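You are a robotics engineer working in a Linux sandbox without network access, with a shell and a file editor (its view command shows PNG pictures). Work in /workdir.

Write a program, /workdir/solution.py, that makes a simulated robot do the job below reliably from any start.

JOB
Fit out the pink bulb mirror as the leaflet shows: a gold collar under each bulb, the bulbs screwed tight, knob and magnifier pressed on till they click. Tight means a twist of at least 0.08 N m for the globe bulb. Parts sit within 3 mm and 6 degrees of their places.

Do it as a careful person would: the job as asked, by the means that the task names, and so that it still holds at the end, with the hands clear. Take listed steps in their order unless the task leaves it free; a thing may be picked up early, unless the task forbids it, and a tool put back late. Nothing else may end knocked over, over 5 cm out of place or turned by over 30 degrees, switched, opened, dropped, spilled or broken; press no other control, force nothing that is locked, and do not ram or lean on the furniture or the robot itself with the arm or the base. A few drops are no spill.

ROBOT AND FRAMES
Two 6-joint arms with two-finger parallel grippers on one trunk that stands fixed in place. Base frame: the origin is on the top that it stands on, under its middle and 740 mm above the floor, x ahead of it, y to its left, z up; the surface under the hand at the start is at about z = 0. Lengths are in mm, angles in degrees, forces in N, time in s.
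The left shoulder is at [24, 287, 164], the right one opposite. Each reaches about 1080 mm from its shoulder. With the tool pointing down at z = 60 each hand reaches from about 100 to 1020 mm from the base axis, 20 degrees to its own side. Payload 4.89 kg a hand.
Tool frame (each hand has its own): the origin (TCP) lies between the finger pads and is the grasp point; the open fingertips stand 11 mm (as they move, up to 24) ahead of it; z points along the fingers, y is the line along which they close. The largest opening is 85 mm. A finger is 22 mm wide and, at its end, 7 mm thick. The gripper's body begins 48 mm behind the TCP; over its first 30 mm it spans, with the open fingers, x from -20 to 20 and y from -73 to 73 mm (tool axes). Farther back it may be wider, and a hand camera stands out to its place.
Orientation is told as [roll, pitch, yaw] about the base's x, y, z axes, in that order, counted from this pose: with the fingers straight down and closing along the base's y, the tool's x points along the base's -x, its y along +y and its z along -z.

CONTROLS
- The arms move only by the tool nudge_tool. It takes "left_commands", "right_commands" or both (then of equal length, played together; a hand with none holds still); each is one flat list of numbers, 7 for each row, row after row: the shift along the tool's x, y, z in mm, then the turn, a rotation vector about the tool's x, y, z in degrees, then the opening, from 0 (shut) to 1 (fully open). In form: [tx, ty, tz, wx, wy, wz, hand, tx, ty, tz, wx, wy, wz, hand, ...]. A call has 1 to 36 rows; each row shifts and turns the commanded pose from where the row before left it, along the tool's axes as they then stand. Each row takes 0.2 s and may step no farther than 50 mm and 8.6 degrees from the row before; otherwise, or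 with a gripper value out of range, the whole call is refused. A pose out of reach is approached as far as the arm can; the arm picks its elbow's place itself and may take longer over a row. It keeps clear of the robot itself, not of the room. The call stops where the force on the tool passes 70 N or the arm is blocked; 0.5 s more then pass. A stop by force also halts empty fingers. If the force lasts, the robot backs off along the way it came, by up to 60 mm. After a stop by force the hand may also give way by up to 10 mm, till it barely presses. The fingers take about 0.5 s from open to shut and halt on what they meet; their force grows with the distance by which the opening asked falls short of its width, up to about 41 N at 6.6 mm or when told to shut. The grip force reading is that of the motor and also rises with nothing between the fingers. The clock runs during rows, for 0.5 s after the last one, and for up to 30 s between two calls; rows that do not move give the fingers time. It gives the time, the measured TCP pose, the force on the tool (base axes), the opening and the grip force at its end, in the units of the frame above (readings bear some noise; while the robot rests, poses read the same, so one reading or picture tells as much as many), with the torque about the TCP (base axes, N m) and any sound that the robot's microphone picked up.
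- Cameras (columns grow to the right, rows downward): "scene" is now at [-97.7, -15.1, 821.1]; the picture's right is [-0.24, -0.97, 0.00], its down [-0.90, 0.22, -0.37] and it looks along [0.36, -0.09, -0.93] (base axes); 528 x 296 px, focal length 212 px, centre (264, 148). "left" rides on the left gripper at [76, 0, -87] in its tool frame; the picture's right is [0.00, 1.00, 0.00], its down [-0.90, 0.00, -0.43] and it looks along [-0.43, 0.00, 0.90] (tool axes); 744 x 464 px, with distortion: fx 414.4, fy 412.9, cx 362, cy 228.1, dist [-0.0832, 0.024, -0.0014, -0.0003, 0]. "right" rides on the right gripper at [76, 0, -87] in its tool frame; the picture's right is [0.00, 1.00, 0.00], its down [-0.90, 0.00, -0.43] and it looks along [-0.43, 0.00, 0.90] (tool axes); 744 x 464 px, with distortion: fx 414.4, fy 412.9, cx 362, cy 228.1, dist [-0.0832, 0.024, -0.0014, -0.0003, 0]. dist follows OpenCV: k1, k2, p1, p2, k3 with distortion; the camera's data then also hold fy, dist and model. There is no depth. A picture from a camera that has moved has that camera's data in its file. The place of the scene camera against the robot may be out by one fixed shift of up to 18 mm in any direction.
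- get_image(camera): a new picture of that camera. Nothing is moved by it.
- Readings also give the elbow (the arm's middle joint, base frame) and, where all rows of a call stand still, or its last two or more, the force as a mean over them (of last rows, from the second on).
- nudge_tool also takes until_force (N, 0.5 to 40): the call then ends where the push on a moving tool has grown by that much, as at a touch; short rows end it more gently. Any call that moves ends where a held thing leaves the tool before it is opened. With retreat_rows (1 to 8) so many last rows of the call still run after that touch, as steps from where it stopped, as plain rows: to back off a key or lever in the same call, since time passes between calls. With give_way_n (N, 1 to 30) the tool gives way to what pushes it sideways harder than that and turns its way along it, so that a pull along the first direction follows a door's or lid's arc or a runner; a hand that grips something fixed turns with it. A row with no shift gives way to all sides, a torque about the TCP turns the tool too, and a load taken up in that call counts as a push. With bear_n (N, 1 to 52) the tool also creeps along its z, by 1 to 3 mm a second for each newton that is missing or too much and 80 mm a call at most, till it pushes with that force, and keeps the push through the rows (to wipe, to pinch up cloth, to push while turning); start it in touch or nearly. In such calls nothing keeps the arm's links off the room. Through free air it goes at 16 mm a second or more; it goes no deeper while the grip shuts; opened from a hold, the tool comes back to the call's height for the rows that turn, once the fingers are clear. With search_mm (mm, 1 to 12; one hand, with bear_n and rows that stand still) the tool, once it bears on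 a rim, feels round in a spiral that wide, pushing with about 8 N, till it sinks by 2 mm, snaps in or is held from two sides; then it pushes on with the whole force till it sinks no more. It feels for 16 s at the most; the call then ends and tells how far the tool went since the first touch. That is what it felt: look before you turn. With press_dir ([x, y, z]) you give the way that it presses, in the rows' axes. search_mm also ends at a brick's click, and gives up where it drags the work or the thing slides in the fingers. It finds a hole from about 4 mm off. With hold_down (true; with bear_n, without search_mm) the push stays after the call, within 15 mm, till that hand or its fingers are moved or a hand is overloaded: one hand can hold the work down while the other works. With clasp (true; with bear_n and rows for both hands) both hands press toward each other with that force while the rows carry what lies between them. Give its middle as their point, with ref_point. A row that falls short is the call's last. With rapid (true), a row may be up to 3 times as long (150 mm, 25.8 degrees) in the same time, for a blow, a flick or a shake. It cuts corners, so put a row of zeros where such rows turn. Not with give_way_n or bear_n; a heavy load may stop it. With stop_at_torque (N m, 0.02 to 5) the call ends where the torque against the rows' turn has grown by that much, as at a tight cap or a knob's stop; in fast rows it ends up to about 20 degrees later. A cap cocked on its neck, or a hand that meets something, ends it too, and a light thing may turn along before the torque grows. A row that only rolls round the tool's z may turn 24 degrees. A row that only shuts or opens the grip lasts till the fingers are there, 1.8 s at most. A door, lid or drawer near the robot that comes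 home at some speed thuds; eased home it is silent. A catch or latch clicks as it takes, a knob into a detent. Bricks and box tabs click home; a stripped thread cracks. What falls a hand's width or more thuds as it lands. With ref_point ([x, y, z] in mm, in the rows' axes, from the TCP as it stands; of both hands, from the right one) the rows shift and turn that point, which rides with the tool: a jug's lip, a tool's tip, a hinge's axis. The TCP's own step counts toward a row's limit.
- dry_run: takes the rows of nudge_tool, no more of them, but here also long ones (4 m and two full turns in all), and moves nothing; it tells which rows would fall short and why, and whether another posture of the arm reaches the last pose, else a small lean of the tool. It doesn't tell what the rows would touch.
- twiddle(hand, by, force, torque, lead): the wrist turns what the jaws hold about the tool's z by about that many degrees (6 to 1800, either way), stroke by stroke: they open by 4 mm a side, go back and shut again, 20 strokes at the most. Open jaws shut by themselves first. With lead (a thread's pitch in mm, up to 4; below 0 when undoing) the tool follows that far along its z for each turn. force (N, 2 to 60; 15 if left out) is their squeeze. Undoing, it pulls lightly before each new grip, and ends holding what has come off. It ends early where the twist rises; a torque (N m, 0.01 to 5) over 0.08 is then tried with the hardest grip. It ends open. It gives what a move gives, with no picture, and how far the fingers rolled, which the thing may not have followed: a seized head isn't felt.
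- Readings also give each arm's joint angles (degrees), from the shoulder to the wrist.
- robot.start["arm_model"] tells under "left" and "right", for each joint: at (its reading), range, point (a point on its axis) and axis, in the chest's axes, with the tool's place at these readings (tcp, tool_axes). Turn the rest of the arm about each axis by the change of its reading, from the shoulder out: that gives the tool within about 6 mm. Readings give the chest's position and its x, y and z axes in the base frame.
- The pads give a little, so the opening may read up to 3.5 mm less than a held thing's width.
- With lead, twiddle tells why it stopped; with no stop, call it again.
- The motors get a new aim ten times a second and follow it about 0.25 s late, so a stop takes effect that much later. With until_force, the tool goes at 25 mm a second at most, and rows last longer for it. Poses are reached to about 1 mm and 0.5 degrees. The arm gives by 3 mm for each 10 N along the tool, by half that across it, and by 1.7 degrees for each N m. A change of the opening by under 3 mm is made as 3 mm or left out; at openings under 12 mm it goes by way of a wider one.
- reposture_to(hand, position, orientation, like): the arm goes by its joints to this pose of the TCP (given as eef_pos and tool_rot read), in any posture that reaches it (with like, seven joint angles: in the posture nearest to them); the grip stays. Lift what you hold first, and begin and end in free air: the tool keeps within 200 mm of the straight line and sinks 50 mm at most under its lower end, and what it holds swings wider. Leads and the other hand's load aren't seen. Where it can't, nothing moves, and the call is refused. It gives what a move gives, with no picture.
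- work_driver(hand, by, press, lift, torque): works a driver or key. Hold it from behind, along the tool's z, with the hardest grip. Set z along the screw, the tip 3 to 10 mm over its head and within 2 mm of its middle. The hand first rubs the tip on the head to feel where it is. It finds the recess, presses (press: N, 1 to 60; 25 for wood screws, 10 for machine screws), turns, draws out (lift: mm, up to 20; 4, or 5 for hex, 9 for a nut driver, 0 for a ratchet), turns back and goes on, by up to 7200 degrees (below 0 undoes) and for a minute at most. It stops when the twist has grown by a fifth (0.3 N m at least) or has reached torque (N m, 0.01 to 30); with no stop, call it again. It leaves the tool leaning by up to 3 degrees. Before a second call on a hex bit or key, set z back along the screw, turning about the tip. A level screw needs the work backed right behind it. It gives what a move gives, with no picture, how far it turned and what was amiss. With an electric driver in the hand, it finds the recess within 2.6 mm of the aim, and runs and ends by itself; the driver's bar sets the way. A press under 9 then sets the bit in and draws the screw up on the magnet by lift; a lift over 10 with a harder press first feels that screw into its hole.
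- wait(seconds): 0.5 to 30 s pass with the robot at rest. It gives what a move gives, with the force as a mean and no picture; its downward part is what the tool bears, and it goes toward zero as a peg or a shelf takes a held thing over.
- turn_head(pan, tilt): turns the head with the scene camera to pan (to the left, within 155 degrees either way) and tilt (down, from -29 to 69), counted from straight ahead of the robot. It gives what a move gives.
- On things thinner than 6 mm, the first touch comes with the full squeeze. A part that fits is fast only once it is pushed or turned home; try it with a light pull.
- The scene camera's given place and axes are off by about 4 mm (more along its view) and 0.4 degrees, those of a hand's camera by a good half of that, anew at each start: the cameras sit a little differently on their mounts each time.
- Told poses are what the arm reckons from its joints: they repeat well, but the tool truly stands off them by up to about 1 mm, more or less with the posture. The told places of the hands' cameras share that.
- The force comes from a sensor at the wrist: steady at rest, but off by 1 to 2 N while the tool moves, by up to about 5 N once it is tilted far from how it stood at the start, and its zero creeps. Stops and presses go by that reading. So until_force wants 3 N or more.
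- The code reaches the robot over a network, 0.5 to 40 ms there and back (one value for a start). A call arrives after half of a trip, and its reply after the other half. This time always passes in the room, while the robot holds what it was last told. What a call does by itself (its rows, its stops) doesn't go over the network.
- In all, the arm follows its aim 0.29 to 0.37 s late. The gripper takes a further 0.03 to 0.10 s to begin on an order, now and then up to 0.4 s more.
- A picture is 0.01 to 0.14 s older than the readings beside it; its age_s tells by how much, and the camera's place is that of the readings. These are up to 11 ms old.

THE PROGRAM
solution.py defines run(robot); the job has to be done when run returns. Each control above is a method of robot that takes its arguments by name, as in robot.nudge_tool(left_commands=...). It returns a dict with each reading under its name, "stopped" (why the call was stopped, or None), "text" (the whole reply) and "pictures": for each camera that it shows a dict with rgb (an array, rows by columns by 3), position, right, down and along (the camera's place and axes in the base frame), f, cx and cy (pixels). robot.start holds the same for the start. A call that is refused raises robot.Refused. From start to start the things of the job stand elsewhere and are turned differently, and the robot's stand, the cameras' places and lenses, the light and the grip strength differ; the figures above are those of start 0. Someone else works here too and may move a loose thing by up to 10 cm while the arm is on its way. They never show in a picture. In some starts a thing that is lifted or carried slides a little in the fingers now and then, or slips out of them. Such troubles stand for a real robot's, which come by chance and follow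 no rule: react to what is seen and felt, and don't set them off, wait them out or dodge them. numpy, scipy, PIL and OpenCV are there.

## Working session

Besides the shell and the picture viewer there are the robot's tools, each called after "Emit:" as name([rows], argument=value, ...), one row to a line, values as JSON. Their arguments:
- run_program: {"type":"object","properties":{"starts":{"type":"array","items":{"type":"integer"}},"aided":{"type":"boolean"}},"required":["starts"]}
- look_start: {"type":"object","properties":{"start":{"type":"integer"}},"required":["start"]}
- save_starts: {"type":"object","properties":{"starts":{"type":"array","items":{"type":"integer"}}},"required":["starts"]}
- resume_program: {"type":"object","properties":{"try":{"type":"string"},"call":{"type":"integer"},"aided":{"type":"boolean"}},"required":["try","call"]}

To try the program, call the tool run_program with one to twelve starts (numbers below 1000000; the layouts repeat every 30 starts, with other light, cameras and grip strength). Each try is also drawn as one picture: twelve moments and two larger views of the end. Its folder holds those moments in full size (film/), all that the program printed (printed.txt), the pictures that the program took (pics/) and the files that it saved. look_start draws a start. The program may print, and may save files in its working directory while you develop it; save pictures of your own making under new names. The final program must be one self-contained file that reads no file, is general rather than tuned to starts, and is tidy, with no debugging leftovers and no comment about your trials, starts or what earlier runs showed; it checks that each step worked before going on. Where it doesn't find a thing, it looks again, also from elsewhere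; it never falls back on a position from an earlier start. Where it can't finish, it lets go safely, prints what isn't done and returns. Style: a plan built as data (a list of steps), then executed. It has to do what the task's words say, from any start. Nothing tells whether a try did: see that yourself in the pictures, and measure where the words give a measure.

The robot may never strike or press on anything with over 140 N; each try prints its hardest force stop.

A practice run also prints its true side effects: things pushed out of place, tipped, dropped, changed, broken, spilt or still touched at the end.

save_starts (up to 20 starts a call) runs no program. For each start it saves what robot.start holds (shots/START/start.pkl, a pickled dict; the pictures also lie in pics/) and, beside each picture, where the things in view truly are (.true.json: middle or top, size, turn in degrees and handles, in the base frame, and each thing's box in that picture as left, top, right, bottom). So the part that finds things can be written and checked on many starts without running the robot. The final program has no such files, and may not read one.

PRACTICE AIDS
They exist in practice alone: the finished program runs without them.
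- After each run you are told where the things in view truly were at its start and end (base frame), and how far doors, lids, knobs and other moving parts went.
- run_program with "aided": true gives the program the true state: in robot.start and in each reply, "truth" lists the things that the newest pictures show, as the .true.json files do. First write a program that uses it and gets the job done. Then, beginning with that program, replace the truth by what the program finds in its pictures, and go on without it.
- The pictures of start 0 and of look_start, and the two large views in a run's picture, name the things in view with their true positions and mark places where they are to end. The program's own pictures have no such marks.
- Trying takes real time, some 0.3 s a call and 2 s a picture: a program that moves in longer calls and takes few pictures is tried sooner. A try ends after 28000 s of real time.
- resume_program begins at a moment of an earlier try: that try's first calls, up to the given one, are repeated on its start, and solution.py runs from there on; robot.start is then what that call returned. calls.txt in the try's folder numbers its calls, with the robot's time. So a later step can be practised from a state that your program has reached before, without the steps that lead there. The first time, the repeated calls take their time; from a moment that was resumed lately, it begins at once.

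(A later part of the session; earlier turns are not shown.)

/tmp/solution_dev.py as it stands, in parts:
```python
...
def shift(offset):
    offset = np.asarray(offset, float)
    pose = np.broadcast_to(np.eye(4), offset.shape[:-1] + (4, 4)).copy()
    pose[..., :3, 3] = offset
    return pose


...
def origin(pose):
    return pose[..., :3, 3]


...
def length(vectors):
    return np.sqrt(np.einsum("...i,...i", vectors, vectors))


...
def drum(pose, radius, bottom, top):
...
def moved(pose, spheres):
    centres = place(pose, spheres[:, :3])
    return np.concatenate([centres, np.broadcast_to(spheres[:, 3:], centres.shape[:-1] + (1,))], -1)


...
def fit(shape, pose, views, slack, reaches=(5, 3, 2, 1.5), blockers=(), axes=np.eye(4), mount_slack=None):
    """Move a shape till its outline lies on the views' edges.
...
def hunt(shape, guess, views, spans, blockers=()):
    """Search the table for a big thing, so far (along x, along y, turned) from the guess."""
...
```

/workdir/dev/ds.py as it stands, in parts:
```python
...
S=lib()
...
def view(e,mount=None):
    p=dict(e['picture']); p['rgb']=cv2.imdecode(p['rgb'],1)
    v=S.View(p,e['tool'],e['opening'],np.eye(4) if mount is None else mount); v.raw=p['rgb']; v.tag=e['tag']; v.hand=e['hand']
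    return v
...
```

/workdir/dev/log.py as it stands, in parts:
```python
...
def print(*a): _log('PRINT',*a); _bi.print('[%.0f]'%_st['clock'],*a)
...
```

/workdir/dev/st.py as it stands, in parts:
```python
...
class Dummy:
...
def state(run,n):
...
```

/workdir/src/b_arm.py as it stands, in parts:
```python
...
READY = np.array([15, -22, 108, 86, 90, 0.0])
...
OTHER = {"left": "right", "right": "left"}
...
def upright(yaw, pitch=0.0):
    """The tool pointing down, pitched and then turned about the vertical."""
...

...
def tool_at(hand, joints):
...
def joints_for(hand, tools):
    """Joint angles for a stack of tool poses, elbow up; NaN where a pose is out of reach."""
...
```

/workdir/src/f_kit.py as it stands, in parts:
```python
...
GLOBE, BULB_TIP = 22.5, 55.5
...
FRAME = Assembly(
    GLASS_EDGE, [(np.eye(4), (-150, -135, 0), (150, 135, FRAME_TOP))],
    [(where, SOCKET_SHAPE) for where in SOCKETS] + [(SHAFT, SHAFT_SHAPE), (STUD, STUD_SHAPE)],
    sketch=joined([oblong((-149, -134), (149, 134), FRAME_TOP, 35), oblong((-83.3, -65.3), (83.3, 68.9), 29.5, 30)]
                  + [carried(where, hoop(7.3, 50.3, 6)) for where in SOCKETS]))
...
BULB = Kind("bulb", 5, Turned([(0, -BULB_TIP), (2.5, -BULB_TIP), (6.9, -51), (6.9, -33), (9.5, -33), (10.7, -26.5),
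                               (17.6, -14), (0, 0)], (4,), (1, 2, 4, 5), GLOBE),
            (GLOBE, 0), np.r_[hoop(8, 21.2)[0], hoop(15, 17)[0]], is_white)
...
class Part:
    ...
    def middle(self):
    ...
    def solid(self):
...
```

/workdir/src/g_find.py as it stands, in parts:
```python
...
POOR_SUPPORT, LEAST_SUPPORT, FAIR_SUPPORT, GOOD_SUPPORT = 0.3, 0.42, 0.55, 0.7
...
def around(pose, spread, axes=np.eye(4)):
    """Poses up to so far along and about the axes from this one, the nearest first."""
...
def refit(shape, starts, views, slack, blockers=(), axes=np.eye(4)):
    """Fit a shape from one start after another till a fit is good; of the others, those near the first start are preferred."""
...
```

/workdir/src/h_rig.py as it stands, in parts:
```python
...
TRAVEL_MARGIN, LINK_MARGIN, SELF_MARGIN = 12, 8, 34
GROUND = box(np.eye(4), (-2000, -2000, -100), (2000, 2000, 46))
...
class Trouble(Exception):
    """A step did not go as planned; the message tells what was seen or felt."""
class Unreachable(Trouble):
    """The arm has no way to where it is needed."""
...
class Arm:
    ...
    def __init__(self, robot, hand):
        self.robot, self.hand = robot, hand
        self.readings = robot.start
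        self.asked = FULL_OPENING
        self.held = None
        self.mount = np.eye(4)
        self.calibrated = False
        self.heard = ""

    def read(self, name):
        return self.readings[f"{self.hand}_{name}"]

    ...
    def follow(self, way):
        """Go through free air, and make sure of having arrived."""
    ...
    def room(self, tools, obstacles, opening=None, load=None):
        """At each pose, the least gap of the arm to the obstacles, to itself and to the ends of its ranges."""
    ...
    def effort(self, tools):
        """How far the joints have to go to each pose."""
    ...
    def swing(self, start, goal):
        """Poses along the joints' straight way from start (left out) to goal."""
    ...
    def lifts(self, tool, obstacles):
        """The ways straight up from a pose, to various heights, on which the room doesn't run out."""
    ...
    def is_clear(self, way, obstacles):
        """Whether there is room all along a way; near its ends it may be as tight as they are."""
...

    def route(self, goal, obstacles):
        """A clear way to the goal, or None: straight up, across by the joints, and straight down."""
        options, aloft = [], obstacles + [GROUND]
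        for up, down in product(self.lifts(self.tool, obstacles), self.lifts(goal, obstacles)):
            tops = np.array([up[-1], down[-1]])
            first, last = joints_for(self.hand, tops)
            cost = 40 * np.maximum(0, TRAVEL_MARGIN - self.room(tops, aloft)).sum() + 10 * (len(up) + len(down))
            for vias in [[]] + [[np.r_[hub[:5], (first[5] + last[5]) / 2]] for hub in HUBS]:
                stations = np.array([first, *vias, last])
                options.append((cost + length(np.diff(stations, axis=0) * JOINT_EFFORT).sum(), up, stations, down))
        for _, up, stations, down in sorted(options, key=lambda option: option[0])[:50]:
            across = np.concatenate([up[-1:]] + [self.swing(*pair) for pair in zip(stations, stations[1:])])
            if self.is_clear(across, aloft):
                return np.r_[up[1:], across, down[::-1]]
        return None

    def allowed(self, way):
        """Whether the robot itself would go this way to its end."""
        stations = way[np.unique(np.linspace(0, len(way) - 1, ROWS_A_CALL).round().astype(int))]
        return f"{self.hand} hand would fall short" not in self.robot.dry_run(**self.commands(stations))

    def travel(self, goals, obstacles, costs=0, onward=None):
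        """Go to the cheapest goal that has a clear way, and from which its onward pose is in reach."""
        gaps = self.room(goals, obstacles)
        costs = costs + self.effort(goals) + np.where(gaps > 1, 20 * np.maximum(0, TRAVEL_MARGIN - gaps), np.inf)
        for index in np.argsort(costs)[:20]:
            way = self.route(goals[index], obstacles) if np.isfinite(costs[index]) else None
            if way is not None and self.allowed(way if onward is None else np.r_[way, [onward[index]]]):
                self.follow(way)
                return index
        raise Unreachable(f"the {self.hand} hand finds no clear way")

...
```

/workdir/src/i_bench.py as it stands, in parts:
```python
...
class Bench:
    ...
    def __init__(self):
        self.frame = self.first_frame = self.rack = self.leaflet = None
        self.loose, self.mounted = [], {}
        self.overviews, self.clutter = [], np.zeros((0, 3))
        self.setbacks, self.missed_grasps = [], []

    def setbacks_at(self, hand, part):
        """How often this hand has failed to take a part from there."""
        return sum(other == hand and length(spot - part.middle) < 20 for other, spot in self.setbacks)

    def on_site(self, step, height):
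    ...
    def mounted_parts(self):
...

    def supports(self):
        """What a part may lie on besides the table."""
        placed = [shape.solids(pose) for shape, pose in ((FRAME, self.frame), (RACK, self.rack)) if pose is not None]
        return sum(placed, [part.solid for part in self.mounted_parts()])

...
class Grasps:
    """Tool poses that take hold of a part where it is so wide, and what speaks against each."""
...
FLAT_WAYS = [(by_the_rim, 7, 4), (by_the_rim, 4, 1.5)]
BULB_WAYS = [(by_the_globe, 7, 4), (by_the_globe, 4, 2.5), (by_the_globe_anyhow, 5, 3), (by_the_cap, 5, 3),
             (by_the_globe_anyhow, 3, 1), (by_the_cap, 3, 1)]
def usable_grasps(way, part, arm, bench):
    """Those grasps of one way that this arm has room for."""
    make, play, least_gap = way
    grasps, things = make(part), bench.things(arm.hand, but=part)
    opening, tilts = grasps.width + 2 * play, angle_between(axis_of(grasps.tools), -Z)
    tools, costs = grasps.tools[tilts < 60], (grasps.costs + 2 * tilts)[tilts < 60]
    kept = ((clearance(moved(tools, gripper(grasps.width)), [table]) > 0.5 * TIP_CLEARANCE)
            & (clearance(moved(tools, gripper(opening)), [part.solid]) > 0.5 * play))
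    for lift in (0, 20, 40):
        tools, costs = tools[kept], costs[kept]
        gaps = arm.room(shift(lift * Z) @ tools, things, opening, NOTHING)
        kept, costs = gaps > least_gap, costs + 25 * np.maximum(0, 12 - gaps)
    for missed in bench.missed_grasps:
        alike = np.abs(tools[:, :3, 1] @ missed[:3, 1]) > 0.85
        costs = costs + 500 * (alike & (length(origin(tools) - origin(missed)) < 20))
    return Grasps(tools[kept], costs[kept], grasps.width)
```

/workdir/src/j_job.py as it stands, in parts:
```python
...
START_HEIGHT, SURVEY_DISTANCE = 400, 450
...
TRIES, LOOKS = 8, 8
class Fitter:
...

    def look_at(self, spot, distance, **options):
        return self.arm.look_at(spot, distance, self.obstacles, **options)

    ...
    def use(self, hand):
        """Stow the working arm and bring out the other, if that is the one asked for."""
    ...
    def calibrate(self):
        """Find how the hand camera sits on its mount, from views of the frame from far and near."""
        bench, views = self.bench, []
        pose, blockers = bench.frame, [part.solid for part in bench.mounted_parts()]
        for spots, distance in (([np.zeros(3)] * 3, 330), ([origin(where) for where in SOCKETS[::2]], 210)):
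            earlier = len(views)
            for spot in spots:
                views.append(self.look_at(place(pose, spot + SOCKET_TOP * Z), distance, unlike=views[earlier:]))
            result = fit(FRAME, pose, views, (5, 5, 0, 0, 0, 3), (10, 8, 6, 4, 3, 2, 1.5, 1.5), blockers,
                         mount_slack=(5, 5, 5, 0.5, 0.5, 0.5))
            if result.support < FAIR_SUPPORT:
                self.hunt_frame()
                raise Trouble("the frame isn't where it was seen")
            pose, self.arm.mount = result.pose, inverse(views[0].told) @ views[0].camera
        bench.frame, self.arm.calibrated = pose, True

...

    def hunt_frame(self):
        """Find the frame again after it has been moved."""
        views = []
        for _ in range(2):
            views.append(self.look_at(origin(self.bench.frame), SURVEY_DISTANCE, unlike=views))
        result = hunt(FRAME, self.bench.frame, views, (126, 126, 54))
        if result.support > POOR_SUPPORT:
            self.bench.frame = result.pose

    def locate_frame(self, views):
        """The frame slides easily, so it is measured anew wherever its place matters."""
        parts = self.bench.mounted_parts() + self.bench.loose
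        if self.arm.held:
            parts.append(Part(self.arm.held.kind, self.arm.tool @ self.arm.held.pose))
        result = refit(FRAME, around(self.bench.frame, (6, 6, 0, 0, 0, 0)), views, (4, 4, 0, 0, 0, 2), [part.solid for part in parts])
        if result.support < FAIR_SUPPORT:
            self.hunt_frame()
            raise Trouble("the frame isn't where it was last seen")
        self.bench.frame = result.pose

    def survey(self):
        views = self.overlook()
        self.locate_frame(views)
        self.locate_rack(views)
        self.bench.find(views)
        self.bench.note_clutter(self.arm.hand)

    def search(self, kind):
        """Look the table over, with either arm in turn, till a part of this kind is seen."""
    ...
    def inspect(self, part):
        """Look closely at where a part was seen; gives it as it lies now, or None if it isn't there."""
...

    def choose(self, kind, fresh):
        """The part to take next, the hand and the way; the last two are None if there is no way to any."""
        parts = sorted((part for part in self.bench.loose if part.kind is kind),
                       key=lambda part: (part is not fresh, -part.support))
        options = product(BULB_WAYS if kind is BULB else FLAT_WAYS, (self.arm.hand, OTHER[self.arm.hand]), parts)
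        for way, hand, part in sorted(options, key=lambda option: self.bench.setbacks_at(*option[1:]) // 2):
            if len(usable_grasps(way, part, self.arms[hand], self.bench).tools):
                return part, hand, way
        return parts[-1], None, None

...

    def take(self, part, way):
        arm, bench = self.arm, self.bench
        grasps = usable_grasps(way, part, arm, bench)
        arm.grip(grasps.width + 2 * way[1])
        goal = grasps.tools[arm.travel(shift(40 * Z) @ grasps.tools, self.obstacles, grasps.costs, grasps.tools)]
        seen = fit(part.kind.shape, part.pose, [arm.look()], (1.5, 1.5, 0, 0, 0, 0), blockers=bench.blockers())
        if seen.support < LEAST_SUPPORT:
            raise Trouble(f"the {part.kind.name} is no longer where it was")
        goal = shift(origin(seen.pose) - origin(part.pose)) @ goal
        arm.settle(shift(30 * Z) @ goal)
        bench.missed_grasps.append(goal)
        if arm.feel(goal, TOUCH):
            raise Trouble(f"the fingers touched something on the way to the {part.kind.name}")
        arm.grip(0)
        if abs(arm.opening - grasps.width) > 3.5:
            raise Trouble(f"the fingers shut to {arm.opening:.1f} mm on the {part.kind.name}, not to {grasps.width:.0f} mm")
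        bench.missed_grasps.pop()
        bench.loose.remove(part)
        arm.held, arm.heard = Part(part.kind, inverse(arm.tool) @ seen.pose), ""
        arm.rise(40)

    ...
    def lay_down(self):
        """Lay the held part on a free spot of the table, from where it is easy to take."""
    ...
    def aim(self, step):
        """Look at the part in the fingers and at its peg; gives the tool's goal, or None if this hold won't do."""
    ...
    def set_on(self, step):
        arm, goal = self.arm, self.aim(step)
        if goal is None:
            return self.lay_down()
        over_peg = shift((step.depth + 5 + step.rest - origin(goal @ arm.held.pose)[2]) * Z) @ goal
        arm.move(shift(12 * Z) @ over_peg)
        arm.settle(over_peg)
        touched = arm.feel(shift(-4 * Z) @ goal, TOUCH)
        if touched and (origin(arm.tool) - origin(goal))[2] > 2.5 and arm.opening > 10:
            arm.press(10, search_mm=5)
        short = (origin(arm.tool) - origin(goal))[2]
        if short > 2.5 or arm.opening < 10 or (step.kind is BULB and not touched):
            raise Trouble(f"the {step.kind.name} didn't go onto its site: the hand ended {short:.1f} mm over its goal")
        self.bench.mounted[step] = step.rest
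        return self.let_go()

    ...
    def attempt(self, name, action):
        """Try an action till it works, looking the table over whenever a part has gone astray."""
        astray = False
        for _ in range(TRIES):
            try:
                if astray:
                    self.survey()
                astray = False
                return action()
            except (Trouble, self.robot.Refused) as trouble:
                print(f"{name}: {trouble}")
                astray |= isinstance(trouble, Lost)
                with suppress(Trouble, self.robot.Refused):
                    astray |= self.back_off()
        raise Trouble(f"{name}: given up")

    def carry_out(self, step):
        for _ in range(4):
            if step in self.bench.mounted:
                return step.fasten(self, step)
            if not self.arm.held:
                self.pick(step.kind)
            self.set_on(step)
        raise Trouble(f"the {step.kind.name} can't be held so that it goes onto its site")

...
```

View /workdir/view/a.png

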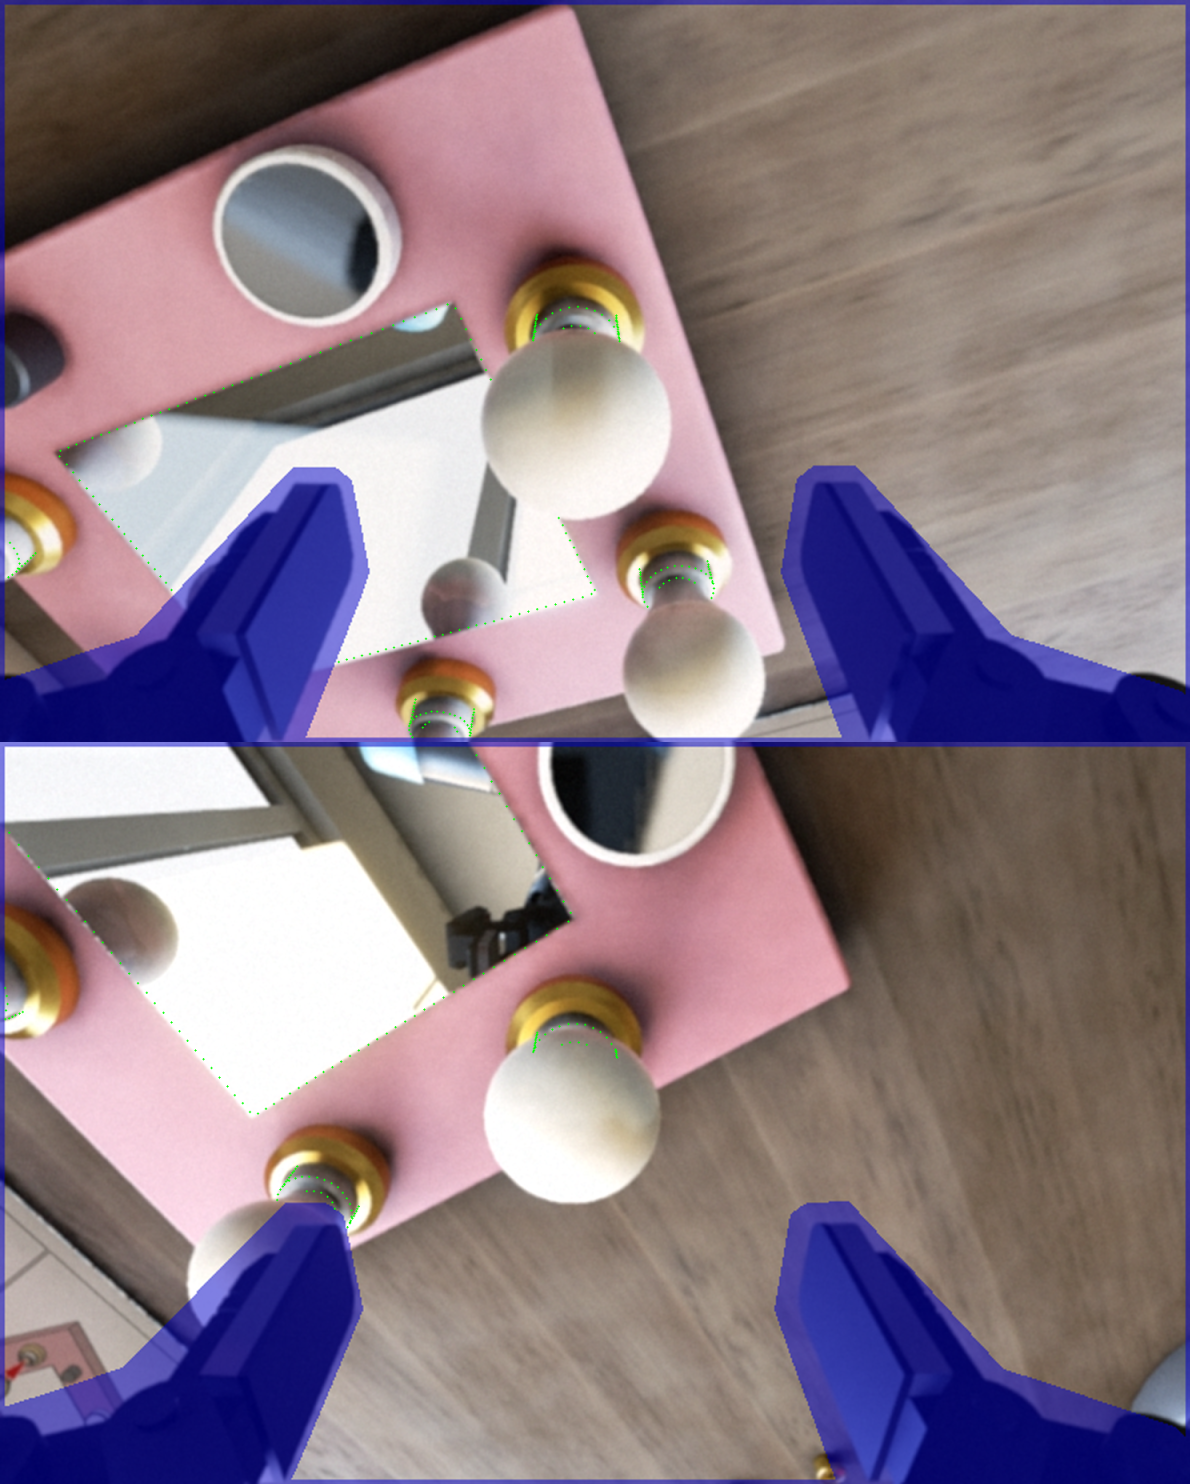

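```bash
cd /workdir; python3 - <<'E'
p='src/h_rig.py'; s=open(p).read()
import re
a=s.index('HUBS = '); b=s.index('\n',a)
s=s[:a]+'DETOURS = np.random.default_rng(0).normal(0, (25, 20, 20, 20, 10, 20), (60, 6))'+s[b:]
a=s.index('    def route('); b=s.index('    def allowed(')
s=s[:a]+'''    def crossings(self, ends, obstacles):
        """The joints' stations between pairs of raised poses: first all the direct ways, then ways round."""
        pairs = [joints_for(self.hand, np.array([up[-1], down[-1]])) for up, down in ends]
        yield from zip(ends, pairs)
        for end, (first, last) in list(zip(ends, pairs))[::4]:
            vias = np.r_[[READY], np.linspace(first, last, len(DETOURS)) + DETOURS]
            vias = vias[self.room(tool_at(self.hand, vias), obstacles) > TRAVEL_MARGIN]
            for via in vias[np.argsort(length(vias - first) + length(vias - last))[:20]]:
                yield end, (first, via, last)

    def route(self, goal, obstacles):
        """A clear way to the goal, or None: straight up, across by the joints, and straight down."""
        def tightness(ends):
            gaps = self.room(np.array([way[-1] for way in ends]), aloft)
            return np.maximum(0, TRAVEL_MARGIN - gaps).sum() + 0.01 * sum(origin(way[-1])[2] for way in ends)

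        aloft = obstacles + [GROUND]
        ends = sorted(product(self.lifts(self.tool, obstacles), self.lifts(goal, obstacles)), key=tightness)
        for (up, down), stations in self.crossings(ends, aloft):
            across = np.concatenate([up[-1:]] + [self.swing(*pair) for pair in zip(stations, stations[1:])])
            if self.is_clear(across, aloft):
                return np.r_[up[1:], across, down[::-1]]
        return None

'''+s[b:]
s=s.replace('''        self.heard = ""

''','''        self.heard = ""
        self.goal, self.shunned = None, []

''',1)
a=s.index('    def travel('); b=s.index('    def look_at(')
s=s[:a]+'''    def shun_goal(self):
        """Something went wrong at the last goal, so goals like it come last from now on."""
        self.shunned += [] if self.goal is None else [self.goal]
        self.goal = None

    def travel(self, goals, obstacles, costs=0, onward=None):
        """Go to the cheapest goal that has a clear way, and from which its onward pose is in reach."""
        gaps = self.room(goals, obstacles)
        costs = costs + self.effort(goals) + np.where(gaps > 1, 20 * np.maximum(0, TRAVEL_MARGIN - gaps), np.inf)
        for shunned in self.shunned:
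            costs += 500 * ((np.abs(goals[:, :3, 1] @ shunned[:3, 1]) > 0.85) & (length(origin(goals) - origin(shunned)) < 40))
        for index in np.argsort(costs)[:min(20, np.isfinite(costs).sum())]:
            way = self.route(goals[index], obstacles)
            if way is not None and self.allowed(way if onward is None else np.r_[way, [onward[index]]]):
                self.goal = goals[index]
                self.follow(way)
                return index
        raise Unreachable(f"the {self.hand} hand finds no clear way")

'''+s[b:]
open(p,'w').write(s)

p='src/i_bench.py'; s=open(p).read()
s=s.replace("self.setbacks, self.missed_grasps = [], []","self.setbacks = []")
s=s.replace('''    def setbacks_at(self, hand, part):
        """How often this hand has failed to take a part from there."""
        return sum(other == hand and length(spot - part.middle) < 20 for other, spot in self.setbacks)
''','''    def setbacks_at(self, hand, *spots):
        """How often this hand has failed at these spots."""
        return sum(other == hand and length(where - spot) < 20 for (other, where), spot in product(self.setbacks, spots))
''')
a=s.index('    for missed in bench.missed_grasps'); b=s.index('    return Grasps(tools[kept], costs[kept]')
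s=s[:a]+s[b:]
open(p,'w').write(s)

p='src/j_job.py'; s=open(p).read()
s=s.replace("        bench.missed_grasps.append(goal)\n","").replace("        bench.missed_grasps.pop()\n","")
a=s.index('    def hunt_frame('); b=s.index('    def survey(')
s=s[:a]+'''    def hunt_frame(self):
        """Find the frame again after it has been moved."""
        self.arm.shun_goal()
        views = []
        for _ in range(2):
            views.append(self.look_at(origin(self.bench.frame), SURVEY_DISTANCE, unlike=views))
        result = hunt(FRAME, self.bench.frame, views, (126, 126, 54), self.bench.on_frame())
        if result.support > POOR_SUPPORT:
            self.bench.frame = result.pose

    def locate_frame(self, views):
        """The frame slides easily, so it is measured anew wherever its place matters."""
        arm, bench = self.arm, self.bench
        blockers = bench.on_frame() + [part.solid for part in bench.loose]
        if arm.held:
            blockers.append(arm.held.kind.shape.solid(arm.tool @ arm.held.pose))
        result = refit(FRAME, around(bench.frame, (6, 6, 0, 0, 0, 0)), views, (4, 4, 0, 0, 0, 2), blockers)
        if result.support < FAIR_SUPPORT:
            self.hunt_frame()
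            raise Trouble("the frame isn't seen where it was")
        bench.frame = result.pose

'''+s[b:]
s=s.replace("pose, blockers = bench.frame, [part.solid for part in bench.mounted_parts()]","pose, blockers = bench.frame, bench.on_frame()")
s=s.replace('''raise Trouble("the frame isn't where it was seen")''','''raise Trouble("the frame isn't seen where it was")''')
a=s.index('    def choose('); b=s.index('    def take(')
s=s[:a]+'''    def choose(self, step, fresh):
        """The part to take next, the hand and the way; the last two are None if there is no way to any."""
        bench, site = self.bench, origin(self.bench.on_site(step, 0))
        parts = sorted((part for part in bench.loose if part.kind is step.kind), key=lambda part: (part is not fresh, -part.support))
        options = product(BULB_WAYS if step.kind is BULB else FLAT_WAYS, (self.arm.hand, OTHER[self.arm.hand]), parts)
        for way, hand, part in sorted(options, key=lambda option: bench.setbacks_at(option[1], option[2].middle, site) // 2):
            if len(usable_grasps(way, part, self.arms[hand], bench).tools):
                return part, hand, way
        return parts[-1], None, None

    def pick(self, step):
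        """Take a part for this step, right after a close look at it."""
        fresh = None
        for _ in range(LOOKS):
            self.search(step.kind)
            part, hand, way = self.choose(step, fresh)
            if part is fresh and hand is None:
                break
            try:
                if part is fresh and hand == self.arm.hand:
                    return self.take(part, way)
                self.use(hand or ("left" if part.middle[1] > 0 else "right"))
                fresh = self.inspect(part)
            except Trouble as trouble:
                self.bench.setbacks += [(self.arm.hand, part.middle)] * (2 if isinstance(trouble, Unreachable) else 1)
                raise
        raise Trouble(f"no {step.kind.name} is found that there is room to take")

'''+s[b:]
s=s.replace("self.pick(step.kind)","self.pick(step)")
s=s.replace('''        arm, goal = self.arm, self.aim(step)
        if goal is None:
            return self.lay_down()
''','''        arm, goal = self.arm, None
        with suppress(Unreachable):
            goal = self.aim(step)
        if goal is None:
            self.bench.setbacks.append((arm.hand, origin(self.bench.on_site(step, 0))))
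            return self.lay_down()
''')
s=s.replace('''                print(f"{name}: {trouble}")
''','''                print(f"{name}: {trouble}")
                self.arm.shun_goal()
''')
open(p,'w').write(s)
p='src/i_bench.py'; s=open(p).read()
s=s.replace('''    def supports(self):''','''    def on_frame(self):
        """What hides parts of the frame. A socket can't be told from the bulb in it, so it counts as hidden."""
        return [drum(part.pose, GLOBE + 1, -52, GLOBE + 1) if part.kind is BULB else part.solid for part in self.mounted_parts()]

    def supports(self):''')
open(p,'w').write(s)
E
cd dev; cat > d4.py <<'E'
from st import *
import shutil,time
shutil.copy('/workdir/runs/019_start25/u001.pkl','/workdir/runs/019_start25/v901.pkl')
for run,n in (('019_start25',901),('015_start0',116),('015_start12',86),('015_start23',24),('015_start5',51)):
    f,e=state(run,n); a=f.arm
    goals=[S.tool_at(a.hand,S.READY), S.shift((131,10,150))@S.upright(0,0), S.shift((300,-300,60))@S.upright(90,20)]
    if 'goals' in e: goals+=list(e['goals'][np.isfinite(e['costs'])][::6])
    for goal in goals:
        t=time.time(); w=a.route(goal,f.obstacles)
        print(run,a.room(goal[None],f.obstacles),None if w is None else (len(w), a.room(w,f.obstacles).min().round()),'%.1fs'%(time.time()-t))
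for run,n in (('019_start28',100),('019_start28',104),('017_start0',68),('017_start2',74),('017_start5',83),('017_start23',83)):
    f,e=state(run,n); v=view(e,e['mount']); b=f.bench
    r=S.fit(S.FRAME,b.frame,[v],(4,4,0,0,0,2),blockers=b.on_frame()); print('%.2f %d'%(r.support,r.points),end='; ')
E
OMP_NUM_THREADS=1 python3 d4.py; rm ../runs/019_start25/v901.pkl
```

```text
019_start25 [48.35] (21, np.float64(15.0)) 0.9s
019_start25 [5.1] (21, np.float64(5.0)) 0.7s
019_start25 [22.39] (16, np.float64(21.0)) 0.8s
019_start25 [18.15] (25, np.float64(16.0)) 2.4s
019_start25 [18.15] (30, np.float64(15.0)) 3.7s
019_start25 [18.15] None 4.1s
019_start25 [36.] (22, np.float64(22.0)) 1.3s
019_start25 [40.7] (29, np.float64(15.0)) 2.8s
019_start25 [19.8] None 2.7s
015_start0 [48.35] (26, np.float64(34.0)) 0.1s
015_start0 [39.99] (25, np.float64(34.0)) 0.1s
015_start0 [7.38] (36, np.float64(7.0)) 0.2s
015_start12 [48.35] (12, np.float64(9.0)) 0.1s
015_start12 [39.99] (11, np.float64(9.0)) 0.1s
015_start12 [8.26] (21, np.float64(8.0)) 0.1s
015_start23 [48.35] (27, np.float64(5.0)) 0.1s
015_start23 [39.99] (29, np.float64(5.0)) 0.1s
015_start23 [4.83] (40, np.float64(5.0)) 0.1s
015_start5 [48.35] (26, np.float64(1.0)) 0.1s
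015_start5 [39.99] (21, np.float64(1.0)) 0.1s
015_start5 [16.24] (25, np.float64(1.0)) 0.1s
0.54 56; 0.70 54; 0.72 49; 0.66 57; 0.64 60; 0.76 63; 
```

```bash
cd /workdir; ls; cat build.sh; wc -l src/*.py
```

```text
__pycache__
build.sh
dev
keep
pics
runs
shots
solution.py
src
start0
view
#!/bin/bash
# ./build.sh [-o out] [extra files]: concatenate src/* (+ extras) into solution.py
cd /workdir
out=solution.py
if [ "$1" = "-o" ]; then out=$2; shift 2; fi
python3 - "$out" src/*.py "$@" <<'P'
import sys
open(sys.argv[1],'w').write("\n\n\n".join(open(f).read().strip("\n") for f in sys.argv[2:])+"\n")
P
python3 -m py_compile $out && wc -l $out
  172 src/a_geo.py
  126 src/b_arm.py
  152 src/c_view.py
  184 src/e_shape.py
   83 src/f_kit.py
  126 src/g_find.py
  226 src/h_rig.py
  139 src/i_bench.py
  473 src/j_job.py
 1681 total
```

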